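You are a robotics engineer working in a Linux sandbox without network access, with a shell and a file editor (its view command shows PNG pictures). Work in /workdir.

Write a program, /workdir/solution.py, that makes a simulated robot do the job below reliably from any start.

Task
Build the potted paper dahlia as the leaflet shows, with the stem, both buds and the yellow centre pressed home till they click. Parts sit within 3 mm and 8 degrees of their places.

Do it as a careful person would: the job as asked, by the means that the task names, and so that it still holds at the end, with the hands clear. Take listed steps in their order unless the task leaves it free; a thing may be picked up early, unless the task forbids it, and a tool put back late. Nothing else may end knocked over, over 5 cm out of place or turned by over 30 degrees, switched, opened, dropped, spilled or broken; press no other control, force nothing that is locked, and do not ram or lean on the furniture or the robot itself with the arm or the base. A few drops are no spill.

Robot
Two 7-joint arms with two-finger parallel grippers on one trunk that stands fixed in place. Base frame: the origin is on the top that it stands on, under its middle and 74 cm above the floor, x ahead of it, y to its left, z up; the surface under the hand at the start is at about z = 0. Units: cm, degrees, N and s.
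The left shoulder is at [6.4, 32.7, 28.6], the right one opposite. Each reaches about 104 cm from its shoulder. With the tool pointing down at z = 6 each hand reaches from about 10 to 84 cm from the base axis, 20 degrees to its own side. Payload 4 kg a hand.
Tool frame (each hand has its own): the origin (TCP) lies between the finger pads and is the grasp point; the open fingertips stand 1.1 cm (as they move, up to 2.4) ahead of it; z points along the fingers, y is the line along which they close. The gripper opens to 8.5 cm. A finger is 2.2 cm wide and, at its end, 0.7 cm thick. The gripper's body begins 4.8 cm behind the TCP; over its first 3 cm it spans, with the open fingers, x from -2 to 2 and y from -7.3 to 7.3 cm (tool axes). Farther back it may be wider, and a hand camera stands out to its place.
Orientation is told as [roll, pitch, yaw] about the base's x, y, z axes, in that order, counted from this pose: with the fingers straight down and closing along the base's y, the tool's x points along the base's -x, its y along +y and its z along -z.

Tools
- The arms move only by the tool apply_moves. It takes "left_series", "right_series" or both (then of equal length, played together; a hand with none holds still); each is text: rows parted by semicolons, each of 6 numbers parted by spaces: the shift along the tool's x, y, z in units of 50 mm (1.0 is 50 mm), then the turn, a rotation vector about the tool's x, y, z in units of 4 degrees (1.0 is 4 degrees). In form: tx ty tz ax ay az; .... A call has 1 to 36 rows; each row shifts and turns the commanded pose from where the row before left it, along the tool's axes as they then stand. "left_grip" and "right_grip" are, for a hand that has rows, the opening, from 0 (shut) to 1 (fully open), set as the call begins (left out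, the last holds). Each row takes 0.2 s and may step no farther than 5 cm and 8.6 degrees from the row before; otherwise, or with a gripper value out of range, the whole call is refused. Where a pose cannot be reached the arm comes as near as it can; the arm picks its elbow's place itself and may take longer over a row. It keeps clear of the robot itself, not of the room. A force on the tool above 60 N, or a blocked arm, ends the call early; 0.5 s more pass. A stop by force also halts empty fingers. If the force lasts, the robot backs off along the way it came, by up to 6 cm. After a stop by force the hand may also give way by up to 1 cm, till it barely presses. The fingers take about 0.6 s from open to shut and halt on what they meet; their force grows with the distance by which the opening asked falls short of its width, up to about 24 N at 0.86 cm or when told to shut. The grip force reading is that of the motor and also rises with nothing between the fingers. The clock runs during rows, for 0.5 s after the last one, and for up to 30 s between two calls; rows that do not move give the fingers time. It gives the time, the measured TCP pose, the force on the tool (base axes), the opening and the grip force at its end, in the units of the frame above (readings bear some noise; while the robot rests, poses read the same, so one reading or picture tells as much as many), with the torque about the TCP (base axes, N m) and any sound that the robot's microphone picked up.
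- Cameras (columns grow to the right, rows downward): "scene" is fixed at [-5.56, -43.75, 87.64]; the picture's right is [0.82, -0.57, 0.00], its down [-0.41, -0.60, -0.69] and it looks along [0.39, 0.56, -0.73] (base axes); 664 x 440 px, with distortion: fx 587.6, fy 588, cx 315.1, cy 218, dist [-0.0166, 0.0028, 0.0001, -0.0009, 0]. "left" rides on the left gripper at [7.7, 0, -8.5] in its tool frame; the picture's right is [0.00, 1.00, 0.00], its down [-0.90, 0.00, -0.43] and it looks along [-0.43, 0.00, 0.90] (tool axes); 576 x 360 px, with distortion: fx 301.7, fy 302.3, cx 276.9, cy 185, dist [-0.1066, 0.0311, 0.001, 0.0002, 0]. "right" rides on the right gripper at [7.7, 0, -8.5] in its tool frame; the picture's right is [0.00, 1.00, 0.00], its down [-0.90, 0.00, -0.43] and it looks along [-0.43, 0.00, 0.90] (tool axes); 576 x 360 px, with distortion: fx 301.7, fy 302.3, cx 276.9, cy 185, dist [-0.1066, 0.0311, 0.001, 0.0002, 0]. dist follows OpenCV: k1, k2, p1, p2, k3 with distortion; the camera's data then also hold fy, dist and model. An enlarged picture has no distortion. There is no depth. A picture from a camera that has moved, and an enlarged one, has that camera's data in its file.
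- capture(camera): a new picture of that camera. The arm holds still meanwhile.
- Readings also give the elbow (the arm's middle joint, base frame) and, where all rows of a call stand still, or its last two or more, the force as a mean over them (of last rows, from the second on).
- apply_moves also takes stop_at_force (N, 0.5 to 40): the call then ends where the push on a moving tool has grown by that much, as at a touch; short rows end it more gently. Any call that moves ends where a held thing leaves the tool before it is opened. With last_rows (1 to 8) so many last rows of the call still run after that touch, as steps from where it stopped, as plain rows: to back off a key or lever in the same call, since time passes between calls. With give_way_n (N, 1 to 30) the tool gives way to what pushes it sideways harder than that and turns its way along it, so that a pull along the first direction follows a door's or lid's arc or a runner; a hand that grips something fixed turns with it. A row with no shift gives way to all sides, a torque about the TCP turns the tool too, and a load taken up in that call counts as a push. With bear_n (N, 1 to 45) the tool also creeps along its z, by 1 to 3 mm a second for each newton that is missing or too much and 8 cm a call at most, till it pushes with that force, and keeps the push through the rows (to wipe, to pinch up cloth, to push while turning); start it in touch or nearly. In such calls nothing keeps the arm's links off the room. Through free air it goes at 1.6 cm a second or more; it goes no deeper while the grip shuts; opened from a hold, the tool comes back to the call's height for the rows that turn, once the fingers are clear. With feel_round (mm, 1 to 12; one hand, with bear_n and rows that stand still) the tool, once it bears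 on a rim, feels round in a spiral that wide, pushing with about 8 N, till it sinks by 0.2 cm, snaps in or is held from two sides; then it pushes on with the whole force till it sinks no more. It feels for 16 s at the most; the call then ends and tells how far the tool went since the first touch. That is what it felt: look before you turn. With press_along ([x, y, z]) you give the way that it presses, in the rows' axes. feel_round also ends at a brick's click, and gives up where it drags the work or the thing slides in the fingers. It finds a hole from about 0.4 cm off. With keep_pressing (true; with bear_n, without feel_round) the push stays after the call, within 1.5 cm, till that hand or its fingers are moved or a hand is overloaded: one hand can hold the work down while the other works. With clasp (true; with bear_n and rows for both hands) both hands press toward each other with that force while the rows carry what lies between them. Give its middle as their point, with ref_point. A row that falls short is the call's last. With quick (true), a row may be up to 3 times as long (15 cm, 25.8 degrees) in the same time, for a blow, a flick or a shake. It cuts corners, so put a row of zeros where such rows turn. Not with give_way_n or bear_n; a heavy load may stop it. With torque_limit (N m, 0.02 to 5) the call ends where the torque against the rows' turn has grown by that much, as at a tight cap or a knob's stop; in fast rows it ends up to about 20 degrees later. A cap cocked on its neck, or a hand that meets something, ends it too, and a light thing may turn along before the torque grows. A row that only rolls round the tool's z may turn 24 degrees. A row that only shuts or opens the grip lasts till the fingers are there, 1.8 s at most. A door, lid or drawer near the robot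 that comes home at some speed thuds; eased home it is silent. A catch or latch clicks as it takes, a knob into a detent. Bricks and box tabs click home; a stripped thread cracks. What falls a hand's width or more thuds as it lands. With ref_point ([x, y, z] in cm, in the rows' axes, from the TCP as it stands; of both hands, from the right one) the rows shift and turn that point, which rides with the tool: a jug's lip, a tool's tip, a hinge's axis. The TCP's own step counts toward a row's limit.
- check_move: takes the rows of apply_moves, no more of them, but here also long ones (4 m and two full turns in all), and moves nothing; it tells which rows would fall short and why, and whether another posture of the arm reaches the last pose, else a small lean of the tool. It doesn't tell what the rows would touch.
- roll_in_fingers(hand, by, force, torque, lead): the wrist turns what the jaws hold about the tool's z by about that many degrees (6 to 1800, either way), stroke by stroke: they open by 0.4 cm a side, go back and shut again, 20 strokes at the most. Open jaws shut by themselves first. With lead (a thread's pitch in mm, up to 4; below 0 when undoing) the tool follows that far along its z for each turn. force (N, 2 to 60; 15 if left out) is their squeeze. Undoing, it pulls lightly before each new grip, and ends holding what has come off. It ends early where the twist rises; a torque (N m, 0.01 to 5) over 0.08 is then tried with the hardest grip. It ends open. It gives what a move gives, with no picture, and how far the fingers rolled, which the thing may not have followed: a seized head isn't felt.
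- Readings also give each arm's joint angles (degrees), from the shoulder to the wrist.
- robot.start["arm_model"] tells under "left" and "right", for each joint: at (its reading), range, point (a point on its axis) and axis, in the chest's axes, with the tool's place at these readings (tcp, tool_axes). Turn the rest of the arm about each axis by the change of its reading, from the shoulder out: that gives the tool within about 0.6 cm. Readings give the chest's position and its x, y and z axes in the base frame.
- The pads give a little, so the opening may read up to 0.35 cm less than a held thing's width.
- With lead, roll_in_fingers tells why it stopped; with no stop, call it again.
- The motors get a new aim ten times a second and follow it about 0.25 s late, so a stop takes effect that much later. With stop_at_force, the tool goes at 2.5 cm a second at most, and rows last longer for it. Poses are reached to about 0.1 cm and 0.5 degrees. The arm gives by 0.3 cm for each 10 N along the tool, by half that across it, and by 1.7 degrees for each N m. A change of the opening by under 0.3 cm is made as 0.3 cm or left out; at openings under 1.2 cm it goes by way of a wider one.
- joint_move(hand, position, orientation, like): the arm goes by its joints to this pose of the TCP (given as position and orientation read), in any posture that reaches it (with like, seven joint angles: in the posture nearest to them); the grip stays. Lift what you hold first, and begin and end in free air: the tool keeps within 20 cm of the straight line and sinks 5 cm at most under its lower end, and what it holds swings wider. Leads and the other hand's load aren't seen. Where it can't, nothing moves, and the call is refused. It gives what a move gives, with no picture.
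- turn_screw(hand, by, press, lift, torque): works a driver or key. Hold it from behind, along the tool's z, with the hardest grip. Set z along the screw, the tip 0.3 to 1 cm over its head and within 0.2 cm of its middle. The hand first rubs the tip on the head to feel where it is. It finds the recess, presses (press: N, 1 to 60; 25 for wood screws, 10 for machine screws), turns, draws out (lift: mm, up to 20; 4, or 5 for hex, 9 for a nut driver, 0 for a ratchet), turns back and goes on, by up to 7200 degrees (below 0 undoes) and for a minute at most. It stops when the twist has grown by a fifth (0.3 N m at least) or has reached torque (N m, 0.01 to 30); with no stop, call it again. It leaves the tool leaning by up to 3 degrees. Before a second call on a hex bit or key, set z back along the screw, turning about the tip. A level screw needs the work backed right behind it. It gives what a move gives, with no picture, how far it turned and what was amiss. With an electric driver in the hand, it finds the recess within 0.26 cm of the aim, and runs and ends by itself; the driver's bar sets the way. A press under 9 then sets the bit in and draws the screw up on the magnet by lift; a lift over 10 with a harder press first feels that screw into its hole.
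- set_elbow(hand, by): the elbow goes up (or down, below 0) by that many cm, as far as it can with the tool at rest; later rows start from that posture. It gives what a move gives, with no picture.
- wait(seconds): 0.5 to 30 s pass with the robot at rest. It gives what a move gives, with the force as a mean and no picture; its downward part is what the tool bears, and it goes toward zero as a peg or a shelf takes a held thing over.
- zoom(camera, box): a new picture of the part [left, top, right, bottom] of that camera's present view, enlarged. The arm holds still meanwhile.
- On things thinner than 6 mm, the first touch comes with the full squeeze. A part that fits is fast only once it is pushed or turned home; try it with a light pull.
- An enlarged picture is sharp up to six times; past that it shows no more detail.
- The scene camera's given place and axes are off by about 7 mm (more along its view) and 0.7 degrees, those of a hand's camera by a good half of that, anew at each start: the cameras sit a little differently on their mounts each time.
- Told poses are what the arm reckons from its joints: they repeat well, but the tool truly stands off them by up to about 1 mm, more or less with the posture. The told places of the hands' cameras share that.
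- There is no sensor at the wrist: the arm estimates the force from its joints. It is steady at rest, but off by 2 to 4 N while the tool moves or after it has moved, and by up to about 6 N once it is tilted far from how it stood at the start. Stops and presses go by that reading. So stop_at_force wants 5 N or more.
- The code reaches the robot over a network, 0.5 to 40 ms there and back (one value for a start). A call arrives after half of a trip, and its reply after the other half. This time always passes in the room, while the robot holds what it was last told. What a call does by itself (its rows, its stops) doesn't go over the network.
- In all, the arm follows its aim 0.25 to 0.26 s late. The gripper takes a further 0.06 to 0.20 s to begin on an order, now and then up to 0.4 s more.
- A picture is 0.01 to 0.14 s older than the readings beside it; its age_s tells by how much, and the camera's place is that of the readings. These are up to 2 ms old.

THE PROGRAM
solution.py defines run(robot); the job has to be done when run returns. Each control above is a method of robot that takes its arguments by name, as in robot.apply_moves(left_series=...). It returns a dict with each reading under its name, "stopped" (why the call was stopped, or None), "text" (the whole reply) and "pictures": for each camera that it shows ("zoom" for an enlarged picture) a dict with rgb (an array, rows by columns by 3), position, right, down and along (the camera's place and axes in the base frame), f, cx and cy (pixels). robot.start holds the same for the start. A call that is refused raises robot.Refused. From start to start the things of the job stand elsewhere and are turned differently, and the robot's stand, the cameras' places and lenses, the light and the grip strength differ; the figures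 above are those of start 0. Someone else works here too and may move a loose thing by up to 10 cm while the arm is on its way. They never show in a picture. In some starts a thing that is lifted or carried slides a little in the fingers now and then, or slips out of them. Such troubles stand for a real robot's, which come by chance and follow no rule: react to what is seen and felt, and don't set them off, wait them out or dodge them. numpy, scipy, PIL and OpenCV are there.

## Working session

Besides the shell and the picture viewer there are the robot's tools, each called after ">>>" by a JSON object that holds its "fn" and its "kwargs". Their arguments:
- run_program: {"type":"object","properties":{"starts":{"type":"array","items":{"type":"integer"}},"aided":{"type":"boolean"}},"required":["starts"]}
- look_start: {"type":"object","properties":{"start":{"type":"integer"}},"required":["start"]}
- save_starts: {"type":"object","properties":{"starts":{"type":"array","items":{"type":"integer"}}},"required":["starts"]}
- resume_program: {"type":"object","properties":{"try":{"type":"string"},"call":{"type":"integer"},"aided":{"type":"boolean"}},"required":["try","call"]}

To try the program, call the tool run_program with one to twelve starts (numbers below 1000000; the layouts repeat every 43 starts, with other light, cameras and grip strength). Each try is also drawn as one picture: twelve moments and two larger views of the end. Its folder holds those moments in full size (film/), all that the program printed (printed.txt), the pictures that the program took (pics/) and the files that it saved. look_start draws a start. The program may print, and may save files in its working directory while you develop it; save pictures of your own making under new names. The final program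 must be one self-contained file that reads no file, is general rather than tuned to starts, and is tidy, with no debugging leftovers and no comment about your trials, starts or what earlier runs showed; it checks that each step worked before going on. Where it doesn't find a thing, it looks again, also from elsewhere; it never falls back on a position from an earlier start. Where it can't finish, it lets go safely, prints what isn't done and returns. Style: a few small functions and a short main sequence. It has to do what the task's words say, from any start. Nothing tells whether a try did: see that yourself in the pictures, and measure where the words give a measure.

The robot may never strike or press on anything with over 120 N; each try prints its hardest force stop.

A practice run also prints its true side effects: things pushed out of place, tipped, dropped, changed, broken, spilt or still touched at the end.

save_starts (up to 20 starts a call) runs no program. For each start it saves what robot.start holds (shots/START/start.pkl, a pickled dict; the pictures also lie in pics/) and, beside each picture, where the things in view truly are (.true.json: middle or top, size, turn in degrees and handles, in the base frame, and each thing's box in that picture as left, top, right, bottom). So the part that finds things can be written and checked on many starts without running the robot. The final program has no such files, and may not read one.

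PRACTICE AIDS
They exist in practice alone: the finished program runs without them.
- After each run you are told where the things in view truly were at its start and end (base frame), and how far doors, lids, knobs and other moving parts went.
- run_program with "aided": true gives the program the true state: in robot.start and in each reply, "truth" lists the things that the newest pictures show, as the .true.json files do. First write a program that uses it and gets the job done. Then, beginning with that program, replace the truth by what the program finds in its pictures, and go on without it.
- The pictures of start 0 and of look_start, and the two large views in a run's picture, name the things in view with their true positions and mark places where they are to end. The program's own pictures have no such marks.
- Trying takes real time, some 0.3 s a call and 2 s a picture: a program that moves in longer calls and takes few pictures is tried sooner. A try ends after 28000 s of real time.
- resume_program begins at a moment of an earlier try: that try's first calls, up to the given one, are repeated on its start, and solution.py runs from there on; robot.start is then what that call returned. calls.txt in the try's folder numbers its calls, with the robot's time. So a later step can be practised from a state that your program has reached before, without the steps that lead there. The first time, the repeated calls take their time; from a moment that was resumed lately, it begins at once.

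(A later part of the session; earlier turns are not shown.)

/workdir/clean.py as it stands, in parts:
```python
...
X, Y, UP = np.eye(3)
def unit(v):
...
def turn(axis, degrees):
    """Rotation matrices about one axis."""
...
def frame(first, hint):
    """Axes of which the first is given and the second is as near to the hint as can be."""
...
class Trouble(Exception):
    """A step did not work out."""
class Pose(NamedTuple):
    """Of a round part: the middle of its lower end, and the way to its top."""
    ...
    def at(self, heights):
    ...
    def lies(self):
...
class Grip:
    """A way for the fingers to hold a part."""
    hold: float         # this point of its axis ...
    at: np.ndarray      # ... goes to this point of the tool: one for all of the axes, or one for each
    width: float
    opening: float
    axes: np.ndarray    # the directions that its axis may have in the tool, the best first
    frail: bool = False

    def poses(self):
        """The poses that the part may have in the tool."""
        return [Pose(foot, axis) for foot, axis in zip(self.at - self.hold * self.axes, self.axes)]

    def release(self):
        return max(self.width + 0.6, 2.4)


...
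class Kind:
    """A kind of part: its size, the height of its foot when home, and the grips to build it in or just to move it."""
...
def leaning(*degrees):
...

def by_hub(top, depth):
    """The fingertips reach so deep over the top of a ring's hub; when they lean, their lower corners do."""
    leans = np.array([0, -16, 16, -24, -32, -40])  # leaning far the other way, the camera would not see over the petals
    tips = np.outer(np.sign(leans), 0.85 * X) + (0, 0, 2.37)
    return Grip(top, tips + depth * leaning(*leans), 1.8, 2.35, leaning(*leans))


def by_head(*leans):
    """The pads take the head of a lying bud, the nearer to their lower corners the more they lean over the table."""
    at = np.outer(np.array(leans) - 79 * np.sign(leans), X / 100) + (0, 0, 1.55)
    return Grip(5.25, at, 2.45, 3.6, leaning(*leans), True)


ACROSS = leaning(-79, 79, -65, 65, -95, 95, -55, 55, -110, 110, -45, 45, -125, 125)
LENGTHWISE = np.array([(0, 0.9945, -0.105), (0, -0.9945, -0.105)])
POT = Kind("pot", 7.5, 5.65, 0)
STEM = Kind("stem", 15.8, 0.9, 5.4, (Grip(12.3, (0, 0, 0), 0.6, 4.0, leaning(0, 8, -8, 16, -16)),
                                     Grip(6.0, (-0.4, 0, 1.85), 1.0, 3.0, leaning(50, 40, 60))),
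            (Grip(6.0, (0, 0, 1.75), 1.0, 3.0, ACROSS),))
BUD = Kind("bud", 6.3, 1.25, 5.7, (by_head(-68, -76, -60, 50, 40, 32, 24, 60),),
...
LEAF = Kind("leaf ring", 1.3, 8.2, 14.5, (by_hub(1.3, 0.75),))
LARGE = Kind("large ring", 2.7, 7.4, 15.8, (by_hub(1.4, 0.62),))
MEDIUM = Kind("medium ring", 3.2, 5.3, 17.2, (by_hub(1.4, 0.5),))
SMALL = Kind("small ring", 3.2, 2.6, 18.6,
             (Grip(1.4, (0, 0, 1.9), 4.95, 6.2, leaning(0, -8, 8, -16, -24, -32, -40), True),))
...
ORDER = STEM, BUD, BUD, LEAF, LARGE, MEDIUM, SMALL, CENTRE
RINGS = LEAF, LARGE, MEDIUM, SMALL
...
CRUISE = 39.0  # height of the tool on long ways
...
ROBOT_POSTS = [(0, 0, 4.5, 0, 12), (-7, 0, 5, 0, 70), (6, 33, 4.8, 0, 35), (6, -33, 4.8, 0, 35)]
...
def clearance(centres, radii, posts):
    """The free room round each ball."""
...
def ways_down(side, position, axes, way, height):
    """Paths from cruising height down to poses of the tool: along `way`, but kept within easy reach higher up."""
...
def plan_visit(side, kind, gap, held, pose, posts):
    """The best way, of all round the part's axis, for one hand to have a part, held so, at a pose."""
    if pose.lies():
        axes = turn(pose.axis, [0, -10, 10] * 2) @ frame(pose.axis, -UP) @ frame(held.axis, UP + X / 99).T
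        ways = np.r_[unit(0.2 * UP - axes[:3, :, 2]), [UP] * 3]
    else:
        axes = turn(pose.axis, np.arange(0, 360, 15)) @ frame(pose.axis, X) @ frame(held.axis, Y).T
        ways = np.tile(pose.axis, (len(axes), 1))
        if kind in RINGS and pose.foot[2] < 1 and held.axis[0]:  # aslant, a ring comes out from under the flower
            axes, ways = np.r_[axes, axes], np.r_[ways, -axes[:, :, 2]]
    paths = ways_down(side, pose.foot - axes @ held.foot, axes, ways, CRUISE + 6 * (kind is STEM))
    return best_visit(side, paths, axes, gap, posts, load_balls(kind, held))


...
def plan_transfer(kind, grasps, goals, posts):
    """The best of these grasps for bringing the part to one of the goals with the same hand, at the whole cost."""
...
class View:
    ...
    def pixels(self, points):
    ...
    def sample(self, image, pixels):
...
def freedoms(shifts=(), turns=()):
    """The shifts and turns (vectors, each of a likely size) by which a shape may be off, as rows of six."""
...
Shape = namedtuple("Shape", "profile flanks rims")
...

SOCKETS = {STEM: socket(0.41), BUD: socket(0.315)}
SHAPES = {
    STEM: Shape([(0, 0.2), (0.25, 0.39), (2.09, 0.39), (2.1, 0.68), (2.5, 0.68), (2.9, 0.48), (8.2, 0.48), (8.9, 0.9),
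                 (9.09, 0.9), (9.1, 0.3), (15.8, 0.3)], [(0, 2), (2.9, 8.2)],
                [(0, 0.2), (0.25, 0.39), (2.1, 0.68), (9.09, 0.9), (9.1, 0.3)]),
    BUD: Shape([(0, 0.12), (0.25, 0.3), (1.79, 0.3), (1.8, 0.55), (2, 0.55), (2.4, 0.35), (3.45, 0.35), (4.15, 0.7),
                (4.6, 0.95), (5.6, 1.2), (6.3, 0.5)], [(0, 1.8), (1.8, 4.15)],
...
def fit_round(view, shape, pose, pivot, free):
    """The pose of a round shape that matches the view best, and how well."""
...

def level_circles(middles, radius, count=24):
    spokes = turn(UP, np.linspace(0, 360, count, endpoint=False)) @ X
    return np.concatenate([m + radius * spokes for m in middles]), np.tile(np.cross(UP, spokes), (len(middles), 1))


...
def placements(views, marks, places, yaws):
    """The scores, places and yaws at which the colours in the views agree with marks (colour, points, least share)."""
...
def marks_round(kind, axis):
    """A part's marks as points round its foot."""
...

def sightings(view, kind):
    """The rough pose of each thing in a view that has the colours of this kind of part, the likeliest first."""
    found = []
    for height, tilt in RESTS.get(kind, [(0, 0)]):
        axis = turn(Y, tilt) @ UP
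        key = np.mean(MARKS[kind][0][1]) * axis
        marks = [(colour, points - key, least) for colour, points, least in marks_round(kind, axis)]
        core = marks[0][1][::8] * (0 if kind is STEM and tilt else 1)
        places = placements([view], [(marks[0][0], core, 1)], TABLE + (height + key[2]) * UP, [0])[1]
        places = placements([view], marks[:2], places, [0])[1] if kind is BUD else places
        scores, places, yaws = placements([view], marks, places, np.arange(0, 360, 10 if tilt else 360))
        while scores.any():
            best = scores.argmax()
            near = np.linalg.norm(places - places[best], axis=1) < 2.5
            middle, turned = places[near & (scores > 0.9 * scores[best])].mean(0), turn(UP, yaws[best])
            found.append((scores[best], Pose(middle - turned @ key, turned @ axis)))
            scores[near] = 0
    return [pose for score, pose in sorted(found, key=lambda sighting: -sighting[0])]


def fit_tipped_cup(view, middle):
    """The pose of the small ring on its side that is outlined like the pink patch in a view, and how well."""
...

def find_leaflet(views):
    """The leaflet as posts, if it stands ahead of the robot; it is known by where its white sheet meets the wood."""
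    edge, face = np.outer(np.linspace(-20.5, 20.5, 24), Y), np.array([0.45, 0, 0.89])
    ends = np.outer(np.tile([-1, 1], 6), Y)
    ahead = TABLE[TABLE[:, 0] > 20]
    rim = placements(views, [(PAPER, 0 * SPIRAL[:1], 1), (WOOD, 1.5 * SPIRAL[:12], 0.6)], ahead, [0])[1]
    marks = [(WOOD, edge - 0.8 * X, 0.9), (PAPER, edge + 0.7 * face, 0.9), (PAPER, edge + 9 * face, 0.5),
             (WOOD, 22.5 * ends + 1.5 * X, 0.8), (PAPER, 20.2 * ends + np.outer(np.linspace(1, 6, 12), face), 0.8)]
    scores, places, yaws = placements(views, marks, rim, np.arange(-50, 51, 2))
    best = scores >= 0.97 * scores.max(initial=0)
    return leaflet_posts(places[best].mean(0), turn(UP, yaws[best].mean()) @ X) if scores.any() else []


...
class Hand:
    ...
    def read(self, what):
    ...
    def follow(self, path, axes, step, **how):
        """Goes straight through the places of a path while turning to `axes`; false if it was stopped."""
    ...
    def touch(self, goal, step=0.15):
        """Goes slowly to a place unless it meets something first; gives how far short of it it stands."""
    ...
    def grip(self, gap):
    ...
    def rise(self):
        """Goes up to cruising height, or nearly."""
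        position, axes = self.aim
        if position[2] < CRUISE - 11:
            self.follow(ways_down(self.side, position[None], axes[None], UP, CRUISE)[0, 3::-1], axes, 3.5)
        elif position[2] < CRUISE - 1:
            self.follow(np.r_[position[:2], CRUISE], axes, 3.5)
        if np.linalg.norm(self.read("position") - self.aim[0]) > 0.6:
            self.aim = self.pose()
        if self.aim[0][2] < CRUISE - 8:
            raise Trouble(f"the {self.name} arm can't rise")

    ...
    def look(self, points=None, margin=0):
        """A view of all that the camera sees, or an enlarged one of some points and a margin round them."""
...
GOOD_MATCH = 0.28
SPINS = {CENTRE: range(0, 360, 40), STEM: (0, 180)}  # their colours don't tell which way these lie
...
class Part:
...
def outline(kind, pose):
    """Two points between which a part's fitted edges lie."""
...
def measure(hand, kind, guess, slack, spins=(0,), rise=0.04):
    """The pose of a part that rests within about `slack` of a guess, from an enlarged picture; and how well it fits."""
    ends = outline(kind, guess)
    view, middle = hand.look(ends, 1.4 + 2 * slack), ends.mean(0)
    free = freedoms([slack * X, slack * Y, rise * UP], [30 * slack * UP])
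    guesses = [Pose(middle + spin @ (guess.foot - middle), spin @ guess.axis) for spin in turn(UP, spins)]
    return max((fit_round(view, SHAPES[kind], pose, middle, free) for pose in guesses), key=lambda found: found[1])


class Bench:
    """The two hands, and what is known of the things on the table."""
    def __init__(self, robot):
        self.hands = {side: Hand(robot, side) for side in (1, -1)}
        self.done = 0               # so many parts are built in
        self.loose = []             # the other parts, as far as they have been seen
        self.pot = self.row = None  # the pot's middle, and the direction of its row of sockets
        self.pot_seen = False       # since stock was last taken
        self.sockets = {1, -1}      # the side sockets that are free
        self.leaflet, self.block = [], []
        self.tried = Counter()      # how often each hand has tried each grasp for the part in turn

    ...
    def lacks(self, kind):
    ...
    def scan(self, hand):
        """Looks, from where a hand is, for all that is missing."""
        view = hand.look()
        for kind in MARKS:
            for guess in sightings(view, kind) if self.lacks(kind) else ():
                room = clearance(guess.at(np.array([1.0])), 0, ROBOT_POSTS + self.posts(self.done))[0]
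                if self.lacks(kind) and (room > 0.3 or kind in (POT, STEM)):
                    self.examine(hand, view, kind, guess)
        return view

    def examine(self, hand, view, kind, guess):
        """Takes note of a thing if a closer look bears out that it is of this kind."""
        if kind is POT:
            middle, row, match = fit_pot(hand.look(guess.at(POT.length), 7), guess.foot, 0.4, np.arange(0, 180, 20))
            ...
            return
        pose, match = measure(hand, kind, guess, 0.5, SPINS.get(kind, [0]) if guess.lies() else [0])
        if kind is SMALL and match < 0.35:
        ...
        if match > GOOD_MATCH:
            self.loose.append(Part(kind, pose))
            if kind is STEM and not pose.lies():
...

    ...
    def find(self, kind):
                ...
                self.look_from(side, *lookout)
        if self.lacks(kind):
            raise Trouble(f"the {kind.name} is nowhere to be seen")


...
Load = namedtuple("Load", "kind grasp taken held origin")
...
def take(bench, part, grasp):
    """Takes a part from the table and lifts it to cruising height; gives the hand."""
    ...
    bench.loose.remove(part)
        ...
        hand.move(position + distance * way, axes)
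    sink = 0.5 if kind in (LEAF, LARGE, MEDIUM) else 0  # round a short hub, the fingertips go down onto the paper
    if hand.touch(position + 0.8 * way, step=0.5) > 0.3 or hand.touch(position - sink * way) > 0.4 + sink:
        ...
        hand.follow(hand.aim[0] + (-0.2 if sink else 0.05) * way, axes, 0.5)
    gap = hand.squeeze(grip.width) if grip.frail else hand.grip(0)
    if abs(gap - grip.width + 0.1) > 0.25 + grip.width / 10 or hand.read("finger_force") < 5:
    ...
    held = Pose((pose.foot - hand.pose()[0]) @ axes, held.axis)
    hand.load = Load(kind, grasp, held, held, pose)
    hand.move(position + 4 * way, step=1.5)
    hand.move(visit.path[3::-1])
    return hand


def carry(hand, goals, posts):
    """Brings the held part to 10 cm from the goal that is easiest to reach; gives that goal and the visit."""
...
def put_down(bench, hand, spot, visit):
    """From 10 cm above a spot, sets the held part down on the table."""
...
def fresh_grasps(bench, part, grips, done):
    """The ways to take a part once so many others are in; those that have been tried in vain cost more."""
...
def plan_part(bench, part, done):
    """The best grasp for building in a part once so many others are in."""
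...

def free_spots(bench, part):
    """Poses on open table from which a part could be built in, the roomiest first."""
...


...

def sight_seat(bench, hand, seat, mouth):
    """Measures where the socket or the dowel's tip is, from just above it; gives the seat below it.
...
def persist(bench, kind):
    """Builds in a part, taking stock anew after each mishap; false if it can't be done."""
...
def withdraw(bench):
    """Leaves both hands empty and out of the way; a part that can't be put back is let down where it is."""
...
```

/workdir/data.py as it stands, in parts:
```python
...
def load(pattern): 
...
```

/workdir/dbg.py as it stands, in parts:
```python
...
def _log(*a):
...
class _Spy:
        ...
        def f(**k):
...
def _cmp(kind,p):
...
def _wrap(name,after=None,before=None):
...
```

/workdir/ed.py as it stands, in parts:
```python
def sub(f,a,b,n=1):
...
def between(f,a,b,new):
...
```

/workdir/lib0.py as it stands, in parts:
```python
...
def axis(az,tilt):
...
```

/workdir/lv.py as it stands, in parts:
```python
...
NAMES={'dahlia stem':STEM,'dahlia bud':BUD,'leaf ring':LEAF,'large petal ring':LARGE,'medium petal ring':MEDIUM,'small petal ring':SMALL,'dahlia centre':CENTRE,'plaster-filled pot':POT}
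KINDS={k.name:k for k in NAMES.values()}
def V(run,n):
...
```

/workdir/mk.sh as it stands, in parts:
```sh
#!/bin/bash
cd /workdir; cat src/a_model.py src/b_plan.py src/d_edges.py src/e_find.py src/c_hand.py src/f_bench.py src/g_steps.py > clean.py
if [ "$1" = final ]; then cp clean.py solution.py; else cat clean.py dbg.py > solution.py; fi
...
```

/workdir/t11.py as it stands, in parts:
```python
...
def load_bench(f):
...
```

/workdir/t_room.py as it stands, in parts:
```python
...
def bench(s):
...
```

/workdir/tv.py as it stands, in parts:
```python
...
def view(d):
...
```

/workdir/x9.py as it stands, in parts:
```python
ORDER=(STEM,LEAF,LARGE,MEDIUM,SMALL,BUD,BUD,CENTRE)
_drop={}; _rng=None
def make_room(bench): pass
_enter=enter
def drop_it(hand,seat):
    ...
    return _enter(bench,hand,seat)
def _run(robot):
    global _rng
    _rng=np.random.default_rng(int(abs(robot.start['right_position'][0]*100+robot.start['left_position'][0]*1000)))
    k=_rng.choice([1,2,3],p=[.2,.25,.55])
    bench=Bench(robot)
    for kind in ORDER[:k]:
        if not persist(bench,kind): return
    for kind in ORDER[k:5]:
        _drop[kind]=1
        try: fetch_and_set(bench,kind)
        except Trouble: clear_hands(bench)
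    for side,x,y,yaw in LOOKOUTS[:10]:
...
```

```bash
cd /workdir && cat > t30.py <<'E'
from lv import *
import time
G=pickle.load(open('stray_guess.pkl','rb'))
STUBS={'a':Shape([(0.11,0.9),(1.4,0.9)], [], [(0,0.9),(0,0.425),(0.1,0.325)]),
       'b':Shape([(0.05,0.9),(1.4,0.9)], [], [(0,0.85),(0.25,0.9),(0,0.425),(0.1,0.325)])}
def stray(view,kind,hub,shape,flip):
    sight=unit(hub-view.eye); free=freedoms([0.4*X,0.4*Y,1.5*sight],[15*X,15*Y]); F=[]
    for h in np.arange(2,24,3):
        m=view.eye+sight*(h-view.eye[2])/sight[2]
        F.append(fit_round(view,shape,Pose(m,-UP) if flip else Pose(m-kind.grips[0].hold*UP,UP),m,free))
    return max(F,key=lambda f:f[1])
R=[]
for run,name,n,T,g in G[int(sys.argv[1])::2]:
    kind=NAMES[name]; v=V(run,n); r=[]
    for shape,flip in ((SHAPES[kind],0),(STUBS['a'],1),(STUBS['b'],1)):
        p,q=stray(v,kind,g,shape,flip); r.append((tuple(p),q))
    p,q=fit_round(v,SHAPES[kind],Pose(g*(1,1,0),UP),g,freedoms([.5*X,.5*Y,.04*UP])); r.append((tuple(p),q))
    R.append((run,name,n,T,g,v.eye,r))
pickle.dump(R,open(f'stray_fit{sys.argv[1]}.pkl','wb'))
E
export OMP_NUM_THREADS=1 OPENBLAS_NUM_THREADS=1; time (python3 t30.py 0 & python3 t30.py 1; wait)
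cat > t31.py <<'E'
from lv import *
R=sorted(pickle.load(open('stray_fit0.pkl','rb'))+pickle.load(open('stray_fit1.pkl','rb')),key=lambda r:(r[1],r[3]['tilt']>90,r[0],r[2]))
ang=lambda a,b:np.degrees(np.arccos(np.clip(a@b,-1,1)))
for run,name,n,T,g,eye,r in R:
    kind=NAMES[name]; s=f"{run[9:]:>2} {name[:3]} v{n} t{T['tilt']} view{ang(unit(eye-T['centre']),UP):.0f} flat {r[3][1]:.2f} |"
    for k,(p,q) in enumerate(r[:3]):
        p=Pose(*p); s+=f" {q:.2f}"
        if (k>0)==(T['tilt']>90): s+=f"[{np.linalg.norm(p.at(kind.length/2)-T['centre']):.1f} t{ang(p.axis,UP):.0f}]"
    if name[:3]!='sma' or T['centre'][2]>5 or T['tilt']>90: print(s)
E
python3 t31.py
```

```text
22 lar v60 t0 view19 flat 0.48 | 0.51[2.1 t4] 0.49 0.44
22 lar v69 t0 view38 flat 0.50 | 0.50[0.7 t0] 0.48 0.43
22 lar v74 t0 view33 flat 0.52 | 0.53[0.8 t1] 0.51 0.46
22 lar v79 t0 view35 flat 0.53 | 0.53[1.0 t1] 0.54 0.46
22 lar v84 t0 view28 flat 0.50 | 0.51[0.8 t1] 0.49 0.45
22 lar v89 t0 view12 flat 0.49 | 0.54[1.7 t2] 0.55 0.49
26 lar v59 t0 view18 flat 0.46 | 0.53[2.2 t4] 0.52 0.46
26 lar v65 t0 view18 flat 0.46 | 0.53[2.0 t4] 0.51 0.45
26 lar v74 t0 view35 flat 0.51 | 0.53[1.2 t3] 0.52 0.45
26 lar v79 t0 view25 flat 0.53 | 0.55[1.3 t2] 0.57 0.48
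26 lar v84 t0 view42 flat 0.53 | 0.54[0.9 t3] 0.54 0.47
26 lar v89 t0 view34 flat 0.50 | 0.52[1.2 t3] 0.52 0.45
26 lar v94 t0 view21 flat 0.50 | 0.55[1.6 t4] 0.54 0.47
 1 lar v66 t179 view47 flat 0.40 | 0.44 0.54[0.6 t179] 0.53[0.5 t180]
 1 lar v69 t179 view38 flat 0.15 | 0.53 0.62[6.2 t123] 0.60[24.7 t124]
 1 lar v73 t179 view29 flat 0.36 | 0.47 0.53[1.4 t176] 0.53[1.6 t176]
 1 lar v77 t179 view39 flat 0.38 | 0.44 0.54[0.4 t179] 0.54[2.0 t177]
 1 lar v84 t179 view15 flat 0.35 | 0.54 0.57[0.6 t177] 0.57[1.2 t168]
18 lar v69 t179 view25 flat 0.35 | 0.51 0.54[0.2 t177] 0.52[1.7 t175]
18 lar v76 t179 view23 flat 0.38 | 0.51 0.55[0.4 t176] 0.55[0.6 t161]
18 lar v80 t179 view15 flat 0.35 | 0.55 0.57[0.3 t175] 0.57[1.5 t168]
18 lar v84 t179 view25 flat 0.37 | 0.51 0.56[0.5 t179] 0.53[1.8 t174]
18 lar v88 t179 view54 flat 0.13 | 0.50 0.64[2.0 t105] 0.63[24.9 t140]
18 lar v92 t179 view40 flat 0.37 | 0.44 0.54[0.4 t178] 0.53[1.8 t177]
22 lea v55 t0 view16 flat 0.49 | 0.51[1.1 t1] 0.56 0.47
22 lea v63 t0 view34 flat 0.51 | 0.51[1.0 t1] 0.51 0.47
22 lea v68 t0 view25 flat 0.49 | 0.50[1.2 t1] 0.51 0.45
22 lea v73 t0 view15 flat 0.49 | 0.50[0.6 t1] 0.50 0.46
22 lea v83 t0 view36 flat 0.54 | 0.55[1.2 t1] 0.60 0.51
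22 lea v88 t0 view34 flat 0.52 | 0.53[0.8 t1] 0.59 0.50
26 lea v58 t16 view4 flat 0.35 | 0.45[1.4 t12] 0.44 0.40
26 lea v64 t16 view5 flat 0.35 | 0.45[0.7 t16] 0.42 0.40
26 lea v69 t16 view43 flat 0.35 | 0.50[0.6 t16] 0.54 0.45
26 lea v73 t16 view27 flat 0.32 | 0.47[0.7 t16] 0.49 0.43
26 lea v78 t16 view29 flat 0.35 | 0.49[1.1 t15] 0.54 0.46
26 lea v83 t16 view41 flat 0.26 | 0.45[0.1 t17] 0.46 0.41
26 lea v88 t16 view25 flat 0.28 | 0.46[0.6 t17] 0.45 0.41
26 lea v93 t16 view27 flat 0.31 | 0.47[0.4 t16] 0.47 0.42
14 med v80 t17 view26 flat 0.23 | 0.52[0.2 t16] 0.55 0.47
14 med v86 t17 view52 flat 0.25 | 0.51[0.2 t16] 0.53 0.46
14 med v89 t17 view43 flat 0.24 | 0.51[0.3 t17] 0.53 0.46
14 med v92 t17 view26 flat 0.29 | 0.52[1.4 t20] 0.54 0.50
14 med v97 t17 view42 flat 0.20 | 0.57[0.6 t16] 0.57 0.52
18 med v77 t8 view35 flat 0.50 | 0.55[0.4 t7] 0.57 0.50
18 med v85 t8 view14 flat 0.42 | 0.54[2.1 t10] 0.53 0.52
18 med v89 t8 view49 flat 0.44 | 0.51[0.7 t8] 0.53 0.46
18 med v97 t8 view34 flat 0.46 | 0.53[0.5 t7] 0.55 0.48
22 med v56 t0 view23 flat 0.53 | 0.55[1.2 t2] 0.57 0.50
22 med v65 t0 view27 flat 0.49 | 0.51[1.2 t5] 0.51 0.46
22 med v70 t0 view9 flat 0.49 | 0.54[1.7 t2] 0.55 0.51
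22 med v75 t0 view28 flat 0.51 | 0.53[1.0 t4] 0.54 0.47
22 med v85 t0 view37 flat 0.58 | 0.58[0.5 t1] 0.61 0.53
22 med v90 t0 view44 flat 0.56 | 0.56[0.2 t1] 0.58 0.51
26 med v60 t12 view11 flat 0.44 | 0.53[1.0 t9] 0.55 0.48
26 med v71 t12 view36 flat 0.39 | 0.52[1.2 t15] 0.52 0.47
26 med v75 t12 view15 flat 0.41 | 0.53[1.4 t11] 0.54 0.49
26 med v80 t12 view27 flat 0.41 | 0.53[1.2 t13] 0.53 0.46
26 med v85 t12 view47 flat 0.35 | 0.49[0.4 t11] 0.54 0.47
26 med v90 t12 view30 flat 0.43 | 0.56[0.2 t10] 0.58 0.51
26 med v95 t12 view37 flat 0.39 | 0.54[0.3 t11] 0.54 0.47
30 med v66 t0 view31 flat 0.55 | 0.56[0.7 t2] 0.58 0.51
30 med v69 t0 view10 flat 0.46 | 0.53[2.1 t4] 0.52 0.50
30 med v73 t0 view19 flat 0.47 | 0.50[1.5 t4] 0.50 0.46
30 med v76 t0 view16 flat 0.51 | 0.55[1.4 t2] 0.57 0.51
30 med v79 t0 view30 flat 0.51 | 0.52[0.9 t4] 0.54 0.47
30 med v84 t0 view43 flat 0.55 | 0.56[0.4 t1] 0.59 0.52
 6 med v59 t8 view9 flat 0.23 | 0.50[1.3 t3] 0.51 0.48
 6 med v62 t8 view9 flat 0.24 | 0.49[1.2 t4] 0.52 0.48
 6 med v66 t8 view55 flat 0.23 | 0.45[0.7 t8] 0.49 0.43
 6 med v69 t8 view31 flat 0.23 | 0.48[0.1 t7] 0.50 0.44
 6 med v74 t8 view53 flat 0.24 | 0.47[0.8 t7] 0.47 0.41
 6 med v77 t8 view28 flat 0.26 | 0.47[1.1 t12] 0.47 0.41
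 1 med v62 t180 view23 flat 0.40 | 0.52 0.57[0.7 t177] 0.54[1.1 t176]
 1 med v67 t180 view53 flat 0.14 | 0.54 0.66[2.7 t142] 0.61[11.7 t142]
 1 med v70 t180 view39 flat 0.40 | 0.47 0.56[1.1 t178] 0.55[0.5 t179]
 1 med v78 t180 view24 flat 0.36 | 0.51 0.54[0.4 t177] 0.51[1.0 t176]
 1 med v81 t180 view16 flat 0.36 | 0.53 0.54[0.4 t175] 0.55[0.7 t167]
 1 med v85 t180 view22 flat 0.41 | 0.54 0.58[0.3 t175] 0.56[1.1 t176]
 4 med v64 t180 view13 flat 0.33 | 0.53 0.53[0.4 t176] 0.54[1.2 t170]
 4 med v68 t180 view13 flat 0.32 | 0.50 0.51[0.3 t178] 0.50[1.0 t170]
 4 med v71 t180 view39 flat 0.16 | 0.50 0.61[1.8 t129] 0.58[1.8 t129]
 4 med v74 t180 view13 flat 0.32 | 0.52 0.53[0.4 t173] 0.53[1.1 t169]
 4 med v83 t180 view24 flat 0.33 | 0.47 0.50[0.2 t176] 0.49[1.3 t175]
 4 med v86 t180 view39 flat 0.36 | 0.42 0.52[0.7 t179] 0.50[0.3 t179]
 8 med v40 t177 view15 flat 0.33 | 0.52 0.54[0.3 t174] 0.54[0.9 t168]
 8 med v44 t177 view16 flat 0.08 | 0.16 0.18[20.8 t137] 0.16[20.8 t139]
 8 med v47 t177 view38 flat 0.42 | 0.45 0.56[1.3 t176] 0.54[1.2 t175]
 8 med v50 t177 view29 flat 0.37 | 0.47 0.54[0.7 t175] 0.52[1.1 t175]
 8 med v53 t177 view18 flat 0.39 | 0.51 0.55[0.3 t178] 0.54[1.1 t172]
 8 med v56 t177 view46 flat 0.35 | 0.41 0.51[1.1 t177] 0.49[1.8 t179]
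 8 med v59 t177 view35 flat 0.33 | 0.42 0.50[0.8 t175] 0.48[1.3 t178]
 8 med v62 t177 view29 flat 0.32 | 0.47 0.52[0.6 t175] 0.49[1.2 t178]
 0 sma v92 t30 view36 flat 0.24 | 0.50[0.5 t29] 0.55 0.51
 0 sma v98 t30 view38 flat 0.26 | 0.47[0.5 t30] 0.56 0.50
 0 sma v101 t30 view12 flat 0.24 | 0.48[0.6 t33] 0.54 0.48
 0 sma v104 t30 view43 flat 0.32 | 0.54[0.8 t34] 0.56 0.52
14 sma v81 t53 view33 flat 0.09 | 0.20[6.7 t39] 0.43 0.46
14 sma v87 t53 view46 flat 0.08 | 0.50[24.8 t67] 0.60 0.60
14 sma v90 t53 view42 flat 0.09 | 0.40[6.6 t50] 0.48 0.45
14 sma v93 t53 view15 flat 0.20 | 0.39[0.5 t54] 0.44 0.40
30 sma v67 t31 view18 flat 0.17 | 0.24[3.5 t12] 0.29 0.32
30 sma v74 t31 view47 flat 0.24 | 0.48[1.4 t35] 0.49 0.45
30 sma v77 t31 view19 flat 0.21 | 0.51[1.7 t36] 0.54 0.48
30 sma v80 t31 view40 flat 0.23 | 0.41[1.0 t30] 0.46 0.42
30 sma v85 t31 view41 flat 0.10 | 0.22[23.1 t57] 0.23 0.19
 1 sma v58 t180 view28 flat 0.32 | 0.42 0.47[0.2 t179] 0.47[1.5 t177]
 1 sma v63 t180 view28 flat 0.32 | 0.38 0.46[0.2 t176] 0.47[0.7 t177]
 1 sma v71 t180 view42 flat 0.36 | 0.38 0.46[1.1 t180] 0.47[0.4 t178]
 1 sma v75 t180 view24 flat 0.28 | 0.32 0.39[0.6 t174] 0.37[0.5 t174]
 1 sma v82 t180 view41 flat 0.36 | 0.38 0.46[1.0 t177] 0.47[1.5 t176]
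 1 sma v86 t180 view22 flat 0.22 | 0.25 0.30[1.2 t168] 0.30[1.4 t176]
real	6m1.663s
user	11m23.478s
sys	0m25.782s
```

```bash
cd /workdir && cat > t31.py <<'E'
from lv import *
R=sorted(pickle.load(open('stray_fit0.pkl','rb'))+pickle.load(open('stray_fit1.pkl','rb')),key=lambda r:(r[1],r[3]['tilt']>90,r[0],r[2]))
ang=lambda a,b:np.degrees(np.arccos(np.clip(a@b,-1,1)))
last=None
for run,name,n,T,g,eye,r in R:
    kind=NAMES[name]; v=V(run,n); (face,axis),q=r[1]; normal=-axis
    if name[:3]=='sma' and T['centre'][2]<5 and T['tilt']<90: continue
    ok=placements([v],marks_round(kind,UP)[:-1],(face-1.4*UP)[None],[0])[0].any()
    _,near,side=frame(normal,eye-face).T
    t=v.sample(v.tints,v.pixels(face+np.array([0.87*near-0.8*normal,0.65*side,1.3*side])))[:,:2]
    f=np.linalg.norm(t[0]-t[1])/(np.linalg.norm(t[0]-t[1])+np.linalg.norm(t[0]-t[2]))
    p=Pose(face,axis) if T['tilt']>90 else Pose(face-1.4*normal,normal)
    if (run,name)!=last: print(f"\n{run[9:]:>2} {name[:3]} t{T['tilt']}:",end='')
    last=run,name
    print(f" | th{ang(unit(eye-face),normal):.0f} t{ang(p.axis,UP):.0f} e{np.linalg.norm(p.at(kind.length/2)-T['centre']):.1f} f{f:.1f}" if ok else ' | no',end='')
E
python3 t31.py
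```

```text
22 lar t0: | th19 t1 e0.7 f0.0 | th38 t1 e0.7 f0.0 | th37 t5 e0.6 f0.1 | th37 t2 e0.3 f0.1 | th35 t7 e0.8 f0.0 | th20 t8 e0.6 f0.3
26 lar t0: | th19 t1 e0.5 f0.1 | th19 t1 e0.6 f0.1 | th36 t1 e0.5 f0.1 | th28 t4 e0.4 f0.1 | th43 t1 e0.4 f0.1 | th35 t2 e0.7 f0.0 | th23 t3 e0.5 f0.1
 1 lar t179: | th47 t179 e0.6 f1.0 | no | th34 t176 e1.4 f1.0 | th40 t179 e0.4 f1.0 | th13 t177 e0.6 f1.0
18 lar t179: | th22 t177 e0.2 f1.0 | th20 t176 e0.4 f1.0 | th10 t175 e0.3 f1.0 | th25 t179 e0.5 f1.0 | no | th42 t178 e0.4 f1.0
22 lea t0: | th23 t7 e0.5 f0.2 | th38 t5 e0.7 f0.3 | no | no | th38 t2 e1.0 f0.4 | th37 t3 e0.7 f0.4
26 lea t16: | th21 t17 e0.4 f0.2 | no | th44 t14 e1.1 f0.4 | th37 t15 e0.6 f0.2 | th25 t11 e0.6 f0.4 | no | no | no
14 med t17: | th43 t19 e0.3 f0.6 | th46 t15 e0.3 f0.3 | th50 t17 e0.5 f0.5 | th6 t20 e0.1 f0.3 | th56 t18 e0.5 f0.4
18 med t8: | th37 t7 e0.2 f0.3 | th14 t5 e0.4 f0.6 | th55 t9 e0.7 f0.2 | th37 t9 e0.4 f0.3
22 med t0: | th27 t6 e0.3 f0.4 | th28 t1 e0.4 f0.3 | th19 t11 e0.6 f0.8 | th29 t2 e0.3 f0.3 | th39 t3 e0.4 f0.5 | th46 t2 e0.4 f0.4
26 med t12: | th27 t17 e0.3 f0.3 | th26 t10 e0.2 f0.2 | th19 t14 e0.2 f0.4 | th25 t11 e0.2 f0.3 | th59 t12 e0.4 f0.3 | th42 t13 e0.2 f0.2 | th46 t12 e0.6 f0.3
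30 med t0: | th33 t3 e0.3 f0.3 | th10 t2 e0.3 f0.3 | th21 t2 e0.3 f0.2 | th21 t5 e0.3 f0.4 | th31 t1 e0.2 f0.4 | th44 t2 e0.4 f0.3
 6 med t8: | th15 t7 e0.3 f0.3 | th18 t10 e0.2 f0.4 | th61 t8 e2.3 f0.8 | th38 t10 e0.2 f0.5 | th47 t6 e1.7 f0.2 | th21 t7 e0.2 f0.2
 1 med t180: | th25 t177 e0.7 f1.0 | th90 t142 e2.7 f0.6 | th39 t178 e1.1 f1.0 | th23 t177 e0.4 f1.0 | th13 t175 e0.4 f0.9 | th27 t175 e0.3 f1.0
 4 med t180: | th9 t176 e0.4 f1.0 | th11 t178 e0.3 f0.9 | no | th7 t173 e0.4 f0.9 | th20 t176 e0.2 f1.0 | th38 t179 e0.7 f0.9
 8 med t177: | th9 t174 e0.3 f0.9 | no | th42 t176 e1.3 f1.0 | th29 t175 e0.7 f1.0 | th21 t178 e0.3 f1.0 | th44 t177 e1.1 f1.0 | th31 t175 e0.8 f1.0 | th25 t175 e0.6 f0.9
 0 sma t30: | th34 t28 e0.2 f0.9 | th43 t31 e0.4 f0.9 | th41 t34 e0.2 f0.8 | th20 t24 e0.3 f0.6
14 sma t53: | th90 t60 e5.6 f0.2 | th90 t67 e24.6 f0.6 | no | th47 t55 e0.1 f0.9
30 sma t31: | th30 t14 e1.7 f0.4 | th21 t30 e0.2 f0.3 | th27 t35 e0.3 f0.4 | th44 t29 e0.8 f1.0 | th90 t54 e22.7 f0.5
 1 sma t180: | th30 t179 e0.2 f1.0 | th32 t176 e0.2 f1.0 | no | th25 t174 e0.6 f0.5 | th45 t177 e1.0 f1.0 | th15 t168 e1.2 f1.0
```

```bash
cd /workdir && cat > t32.py <<'E'
from lv import *
import re
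FACE=Shape([(0.11,0.9),(1.4,0.9)], [], [(0,0.9),(0,0.425),(0.1,0.325)])
ang=lambda a,b:np.degrees(np.arccos(np.clip(a@b,-1,1)))
rng=np.random.default_rng(1); items=[]
for run in sorted(glob.glob('runs/049_*')):
    for l in open(run+'/log.txt'):
        m=re.search(r'measure v(\d+) \w+ (\w+ ring) (0.3|0.15) q (\S+) mid \((\S+) (\S+) (\S+)\)',l)
        if m and float(m[4])>.3: items.append((run[5:],int(m[1]),KINDS[m[2]],float(m[3]),np.array([float(m[5]),float(m[6]),0])))
res={}
for run,n,kind,slack,foot in items[int(sys.argv[1])::2] if 0 else [x for i,x in enumerate(items) if (i//2)%2==int(sys.argv[1])]:
    v=V(run,n); top=1.3 if kind is LEAF else 1.4; face=foot+top*UP; s=slack/.3
    g=face+rng.normal(size=3)*(.35,.35,.6)*s; nrm=turn(X,rng.normal()*5*s)@turn(Y,rng.normal()*5*s)@UP
    free=freedoms([1.5*slack*X,1.5*slack*Y,3*slack*unit(g-v.eye)],[20*slack*X,20*slack*Y])
    for name,shape,guess in (('face',FACE,Pose(g,-nrm)),('hub',SHAPES[kind],Pose(g-top*nrm,nrm))):
        F=[fit_round(v,shape,guess,g,free) for _ in range(3)]
        for k in (1,3):
            p,q=max(F[:k],key=lambda f:f[1]); f,a=(p.foot,-p.axis) if name=='face' else (p.at(top),p.axis)
            A=v.d['pose'][1]; res.setdefault((slack,name,k),[]).append((*((f-face)@A),*np.degrees(a@A)[:2],q))
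pickle.dump(res,open(f'o{sys.argv[1]}.pkl','wb'))
E
export OMP_NUM_THREADS=1 OPENBLAS_NUM_THREADS=1; time (python3 t32.py 0 & python3 t32.py 1; wait); python3 - <<'E'
import pickle,numpy as np
np.set_printoptions(precision=2,suppress=True,linewidth=200)
a,b=[pickle.load(open(f'/workdir/o{i}.pkl','rb')) for i in (0,1)]
for k in a:
    r=np.array(a[k]+b[k]); bad=(np.abs(r[:,:2]).max(1)>.5)|(np.abs(r[:,3:5]).max(1)>12)
    print(k,len(r),'bad',bad.sum(),r[bad,5],'mean',r[~bad].mean(0),'std',r[~bad].std(0),'minq',r[~bad,5].min().round(2))
E
```

```text
(0.3, 'face', 1) 45 bad 10 [0.48 0.49 0.56 0.55 0.48 0.47 0.48 0.48 0.47 0.52] mean [ 0.02  0.   -0.06  0.71 -0.02  0.49] std [0.03 0.   0.07 2.83 1.09 0.03] minq 0.44
(0.3, 'face', 3) 45 bad 10 [0.48 0.49 0.56 0.55 0.48 0.47 0.48 0.48 0.47 0.52] mean [ 0.02  0.   -0.06  0.71 -0.    0.49] std [0.03 0.   0.07 2.84 1.09 0.03] minq 0.44
(0.3, 'hub', 1) 45 bad 13 [0.48 0.47 0.55 0.45 0.5  0.49 0.44 0.47 0.45 0.47 0.47 0.49 0.46] mean [ 0.12  0.   -0.34  1.9  -0.07  0.47] std [0.07 0.01 0.18 2.12 0.31 0.03] minq 0.41
(0.3, 'hub', 3) 45 bad 12 [0.48 0.47 0.55 0.45 0.5  0.49 0.47 0.45 0.47 0.47 0.49 0.46] mean [ 0.13  0.   -0.36  1.7  -0.06  0.47] std [0.07 0.01 0.18 2.89 0.31 0.03] minq 0.41
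(0.15, 'face', 1) 42 bad 9 [0.45 0.43 0.48 0.43 0.45 0.49 0.52 0.5  0.43] mean [ 0.   -0.   -0.06 -0.25 -0.3   0.42] std [0.04 0.01 0.06 3.36 1.16 0.03] minq 0.36
(0.15, 'face', 3) 42 bad 9 [0.45 0.43 0.48 0.43 0.45 0.49 0.52 0.5  0.43] mean [ 0.   -0.   -0.06 -0.5  -0.24  0.43] std [0.04 0.01 0.06 3.31 1.27 0.03] minq 0.37
(0.15, 'hub', 1) 42 bad 9 [0.47 0.45 0.46 0.47 0.44 0.51 0.49 0.41 0.44] mean [ 0.08 -0.   -0.21  0.85 -0.1   0.44] std [0.08 0.   0.15 3.37 0.41 0.03] minq 0.39
(0.15, 'hub', 3) 42 bad 9 [0.47 0.45 0.46 0.47 0.44 0.51 0.49 0.41 0.44] mean [ 0.07  0.   -0.19  0.97 -0.07  0.44] std [0.07 0.   0.13 3.3  0.31 0.03] minq 0.39
real	0m57.582s
user	1m44.660s
sys	0m4.397s
```

```bash
cd /workdir && cp -r src src_048 && python3 - <<'E'
from ed import *
# model
sub('a_model.py','''    frail: bool = False

''','''    frail: bool = False
    sink: float = 0     # so much deeper the fingertips feel for the paper round a short hub

''')
between('a_model.py','def by_hub(','def by_head(','''def by_hub(end, depth):
    """The fingertips reach so deep over one end of a ring's hub; when they lean, their lower corners do."""
    leans = np.array([0, -16, 16, -24, -32, -40])  # leaning far the other way, the camera would not see over the petals
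    tips = np.outer(np.sign(leans), 0.85 * X) + (0, 0, 2.37)
    return Grip(end, tips + depth * leaning(*leans), 1.8, 2.35, leaning(*leans) * (1 if end else -1), sink=0.5)


''')
sub('a_model.py','''POT = Kind(''','''BY_STUB = by_hub(0, 0.25)  # for a ring that lies upside down
POT = Kind(''')
sub('a_model.py','''(Grip(6.0, (0, 0, 1.75), 1.0, 3.0, ACROSS),))''','''(Grip(6.0, (0, 0, 1.75), 1.0, 3.0, ACROSS),))''')
# plan
sub('b_plan.py','frame(held.axis, UP + X / 99).T','frame(held.axis, UP - X / 99).T')
sub('b_plan.py','''ways = np.tile(pose.axis, (len(axes), 1))
        if kind in RINGS and pose.foot[2] < 1 and''','''ways = np.tile(pose.axis * np.sign(pose.axis[2]), (len(axes), 1))
        if kind in RINGS and pose.foot[2] < 6 and''')
# edges
sub('d_edges.py','''SOCKETS = {''','''FACE = Shape([(0.11, 0.9), (1.4, 0.9)], [], [(0, 0.9), (0, 0.425), (0.1, 0.325)])  # either end of a hub
SOCKETS = {''')
sub('d_edges.py','''def level_circles(''','''def fit_face(view, guess, slack, tilt):
    """The pose of the end face of a hub, with its axis leading into the hub, and how well it matches the view."""
    free = freedoms([slack * X, slack * Y, 3 * slack * unit(guess.foot - view.eye)], np.diag([tilt, tilt, 2 * tilt]))
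    return fit_round(view, FACE, guess, guess.foot, free)


def other_end(kind, pose):
    """From the pose of a ring to that of its hub's top face, or back."""
    return Pose(pose.at(kind.grips[0].hold), -pose.axis)


def level_circles(''')
# find
sub('e_find.py','''def sightings(view, kind):
    """The rough pose of each thing in a view that has the colours of this kind of part, the likeliest first."""''','''def sightings(view, kind, fallen):
    """The rough pose of each thing in a view that has the colours of this kind of part, the likeliest first.

    A ring that may have fallen need not have bare wood round it.
    """''')
sub('e_find.py','''for colour, points, least in marks_round(kind, axis)]
''','''for colour, points, least in marks_round(kind, axis)]
        marks = marks[:-1] if fallen else marks
''')
sub('e_find.py','''def find_leaflet(''','''def fit_fallen_ring(view, kind, spot):
    """The pose of a ring that shows towards a spot but may lie at any height, askew or upside down; and the match.

    The hub stands far out of the petals' upper side only. The match is 0 where the view leaves that in doubt.
    """
    sight = unit(spot - view.eye)
    guesses = view.eye + np.outer(np.arange(2, 24, 3) - view.eye[2], sight / sight[2])
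    face, match = max((fit_face(view, Pose(guess, -UP), 0.45, 15) for guess in guesses), key=lambda found: found[1])
    slant, (_, near, side) = np.degrees(np.arccos(face.axis @ sight)), frame(face.axis, -sight).T
    probes = face.foot + np.array([0.87 * near + 0.8 * face.axis, 0.65 * side, 1.3 * side])
    flank, *known = view.sample(view.tints[..., :2].copy(), view.pixels(probes))
    from_hub, from_petal = np.linalg.norm(known - flank, axis=1)
    seen = match > 0.42 and placements([view], marks_round(kind, UP)[:-1], face.at([1.4]), [0])[0].any()
    if seen and 15 < slant < 60 and from_hub < 2 * from_petal:
        return other_end(kind, face), match
    if seen and 15 < slant < min(10 * kind.radius, 60) and from_hub > 6 * from_petal:
        return face, match
    return fit_tipped_cup(view, spot) if kind is SMALL and not (seen and face.axis[2] < -0.9) else (face, 0)


def find_leaflet(''')
# bench
sub('f_bench.py','''    ends = outline(kind, guess)
''','''    if kind in RINGS and guess.axis[2] < 0.99999:  # it has fallen
        face = other_end(kind, guess) if guess.axis[2] > 0 else guess
        face, match = fit_face(hand.look(face.foot, 1.4 + 3 * slack), face, 1.5 * slack, 14 * slack)
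        return other_end(kind, face) if guess.axis[2] > 0 else face, match
    ends = outline(kind, guess)
''')
sub('f_bench.py','''        self.tried = Counter() ''','''        self.suspects = set()       # the rings that may have fallen
        self.tried = Counter() ''')
sub('f_bench.py','''sightings(view, kind) if''','''sightings(view, kind, kind in self.suspects) if''')
sub('f_bench.py','''kind in (POT, STEM)):''','''kind in (POT, STEM, *self.suspects)):''')
between('f_bench.py','''        pose, match = measure(hand, kind, guess, 0.5''','''            self.loose.append''','''        if kind in self.suspects:
            pose, match = fit_fallen_ring(hand.look(guess.at(1.5), 3.4), kind, guess.at(1.5))
            match *= np.linalg.norm((pose.foot - self.pot)[:2]) > 1  # else it sits on the dowel
        else:
            pose, match = measure(hand, kind, guess, 0.5, SPINS.get(kind, [0]) if guess.lies() else [0])
        if match > GOOD_MATCH:
''')
sub('f_bench.py','''        if self.lacks(kind):
            raise Trouble''','''        if self.lacks(kind):
            self.suspects |= {kind} & set(RINGS)
            raise Trouble''')
# steps
between('g_steps.py','    sink = 0.5 if','    gap = hand.squeeze','''    if hand.touch(position + 0.8 * way, step=0.5) > 0.3 or hand.touch(position - grip.sink * way) > 0.4 + grip.sink:
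        raise Trouble(f"something is in the way of the fingers at the {kind.name}")
    if hand.reply["stopped"]:
        hand.follow(hand.aim[0] + (-0.2 if grip.sink else 0.05) * way, axes, 0.5)
''')
sub('g_steps.py','''    hand.load = Load(kind, grasp, held, held, pose)
''','''    hand.load = Load(kind, grasp, held, held, pose)
    bench.suspects |= {kind} & set(RINGS)
''')
between('g_steps.py','def free_spots(','def sight_seat(','''def on_edge(kind, place, way):
    """The pose in which a ring stands on its rim so that, once let go, it sinks back onto its base at a place."""
    dip = np.radians(max(35 - 5 * kind.radius, -2))
    height = kind.radius * np.cos(dip) + (kind.length - 0.3) * np.sin(dip) + 0.3
    return Pose(place + 0.6 * kind.radius * way + height * UP, np.cos(dip) * way - np.sin(dip) * UP)


def free_spots(bench, part):
    """Poses on open table in which to leave a part so that it could be built in, the roomiest first."""
    kind, done = part.kind, max(ORDER.index(part.kind), bench.done)
    posts = [(x, y, radius, 0, 30) for x, y, radius, _, _ in bench.posts(done, part) + bench.posts(bench.done, part)]
    places = np.stack(np.meshgrid(np.arange(22, 50, 3.0), np.arange(-39, 40, 3.0), 0), -1).reshape(-1, 3)
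    room = np.minimum(clearance(places + UP, max(kind.radius, kind.length / 2), posts + ROBOT_POSTS), 7)
    room -= np.linalg.norm(places - (35, bench.pot[1] / 2, 0), axis=1) / 15
    pose = Pose(0 * UP, UP) if kind in RINGS else part.pose
    middle = pose.at(kind.length / 2) * (1, 1, 0)
    for place in places[np.argsort(-room)[:12:2]]:
        for spin in turn(UP, [0, 60, -60, 120, -120, 180] if part.pose.axis[2] < 0.6 else [0]):
            spot = Pose(place + spin @ (pose.foot - middle), spin @ pose.axis)
            if plan_part(bench, Part(kind, spot), done).cost < 19:
                yield on_edge(kind, place, spin @ X) if kind in RINGS and part.pose.axis[2] < 0 else spot


def make_room(bench):
    """Moves each part that could not be built in as it lies, when its turn comes, onto open table."""
    for part in list(bench.loose):
        kind, posts = part.kind, bench.posts(bench.done, part)
        if kind is STEM and not part.pose.lies():
            continue
        if plan_part(bench, part, max(ORDER.index(kind), bench.done)).cost > 25:
            grips = (BY_STUB,) if kind in RINGS and part.pose.axis[2] < 0 else kind.spare_grips or kind.grips
            grasps = fresh_grasps(bench, part, grips, bench.done)
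            for spot in free_spots(bench, part) if grasps else ():
                grasp = plan_transfer(kind, grasps, [spot], posts)
                if np.isfinite(grasp.cost):
                    hand = take(bench, part, grasp)
                    put_down(bench, hand, *carry(hand, [spot], posts))
                    break


''')
# rise
between('c_hand.py','        if position[2] < CRUISE - 11:\n            self.follow(ways_down','        if np.linalg.norm(self.read("position") - self.aim[0])','''        path = ways_down(self.side, position[None], axes[None], UP, CRUISE)[0, 3::-1]
        if position[2] < CRUISE - 1:
            self.follow(path if position[2] < CRUISE - 11 else np.r_[path[-1, :2], CRUISE], axes, 3.5)
''')
E
cat >> dbg.py <<'E'

_wrap('fit_fallen_ring',lambda r,v,k,s:_log(f"fallen v{v.n}",k.name,f'q {r[1]:.2f}',_cmp(k,r[0])))
E
./mk.sh; awk 'length>120' clean.py; cat t11.py | head -20
```

```text
1240 clean.py
from lv import *
np.set_printoptions(precision=1,suppress=True)
def load_bench(f):
    d=pickle.load(open(f,'rb')); b=Bench.__new__(Bench); b.__dict__.update(d); b.loose=[Part(KINDS[n],Pose(f,a)) for n,f,a in d['loose']]; b.tried=Counter(); b.hands={}; return b
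if __name__=='__main__':
    b=load_bench('runs/028_start10/bench116.pkl'); print(b.pot,b.row,b.sockets)
    g=BUD.grips[0]
    for side in (1,-1):
      for l in (-76,-68,68):
        ax=leaning(l)[0]; v=plan_visit(side,BUD,g,Pose(g.at-g.hold*ax,ax),b.seats(BUD)[0],b.posts_at_seat(BUD,2))
        print(side,l,round(v.cost,1),v.path[0],v.path[-1],'z',v.axes[:,2],v.joints,'wrist',v.path[0]-WRIST*v.axes[:,2])
```

```bash
cd /workdir && python3 - <<'E'
s=open('x9.py').read()
s=s[s.index('_drop={}'):s.index('def _run(')].replace('def make_room(bench): pass\n','')
s+='''def _run(robot):
    global _rng
    _rng=np.random.default_rng(int(abs(robot.start['right_position'][0]*100+robot.start['left_position'][0]*1000))+SEED)
    _drop.update({LEAF:_rng.random()<.5,LARGE:_rng.random()<.6,MEDIUM:1,SMALL:_rng.random()<.6}); _drop.update({k:int(v) for k,v in _drop.items()})
    bench=Bench(robot)
    for kind in ORDER[:7]:
        ok=persist(bench,kind); _log('EXP RESULT',kind.name,ok)
        if not ok: break
    withdraw(bench)
SEED=0
'''
open('x10.py','w').write(s)
E
cat clean.py dbg.py x10.py > solution.py && python3 -c "import solution" && cat > t33.py <<'E'
from t11 import *
import time
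b=load_bench(sorted(glob.glob('runs/048_start3036/bench*.pkl'))[1]); print(b.pot,b.done,[(p.kind.name,p.pose.foot) for p in b.loose])
for kind in RINGS:
  for foot in ((40,3.6,3.2),(20,-10,3.2),(36,12,3.2)):
    part=Part(kind,Pose(np.array(foot),-UP)); t=time.time()
    b.done=ORDER.index(kind)
    print(kind.name,foot,'direct',plan_part(b,part,b.done).cost,end=' ')
    G=fresh_grasps(b,part,(BY_STUB,),b.done); print('grasps',len(G),end=' ')
    for i,spot in enumerate(free_spots(b,part)):
        g=plan_transfer(kind,G,[spot],b.posts(b.done,part))
        if np.isfinite(g.cost): print('spot',i,spot.foot,spot.axis,'cost',round(g.cost,1),'side',g.visit.side,'held',g.held.axis,end=' '); break
    print(f'{time.time()-t:.0f}s')
E
python3 t33.py
```

```text
[25.7  9.5  0. ] 5 [('small ring', array([12.9, 22.1, -0. ])), ('centre', array([44.6, 32.4,  0.9]))]
leaf ring (40, 3.6, 3.2) direct inf grasps 12 spot 1 [30.5 37.3  8.5] [0.5 0.9 0. ] cost 3.2 side -1 held [ 0.3 -0.   1. ] 3s
leaf ring (20, -10, 3.2) direct inf grasps 12 spot 1 [30.5 37.3  8.5] [0.5 0.9 0. ] cost 3.5 side -1 held [ 0.3 -0.   1. ] 3s
leaf ring (36, 12, 3.2) direct inf grasps 0 29s
large ring (40, 3.6, 3.2) direct inf grasps 12 spot 1 [30.2 36.8  7.6] [0.5 0.9 0. ] cost 9.6 side -1 held [-0.6 -0.   0.8] 3s
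large ring (20, -10, 3.2) direct inf grasps 12 spot 1 [30.2 36.8  7.6] [0.5 0.9 0. ] cost 10.6 side -1 held [-0.6 -0.   0.8] 3s
large ring (36, 12, 3.2) direct inf grasps 0 29s
medium ring (40, 3.6, 3.2) direct inf grasps 12 spot 3 [29.4 32.8  6. ] [-0.5  0.9 -0.1] cost 2.4 side -1 held [ 0.3 -0.   1. ] 5s
medium ring (20, -10, 3.2) direct inf grasps 12 spot 3 [29.4 32.8  6. ] [-0.5  0.9 -0.1] cost 2.8 side -1 held [ 0.3 -0.   1. ] 5s
medium ring (36, 12, 3.2) direct inf grasps 2 spot 3 [29.4 32.8  6. ] [-0.5  0.9 -0.1] cost 13.3 side -1 held [-0.6 -0.   0.8] 5s
small ring (40, 3.6, 3.2) direct inf grasps 12 spot 2 [40.8 19.6  3.8] [ 0.5 -0.8 -0.4] cost 8.7 side 1 held [-0.6 -0.   0.8] 5s
small ring (20, -10, 3.2) direct inf grasps 12 spot 2 [40.8 19.6  3.8] [ 0.5 -0.8 -0.4] cost 8.8 side 1 held [-0.5 -0.   0.8] 5s
small ring (36, 12, 3.2) direct inf grasps 2 spot 2 [40.8 19.6  3.8] [ 0.5 -0.8 -0.4] cost 15.7 side 1 held [-0.6 -0.   0.8] 4s
```

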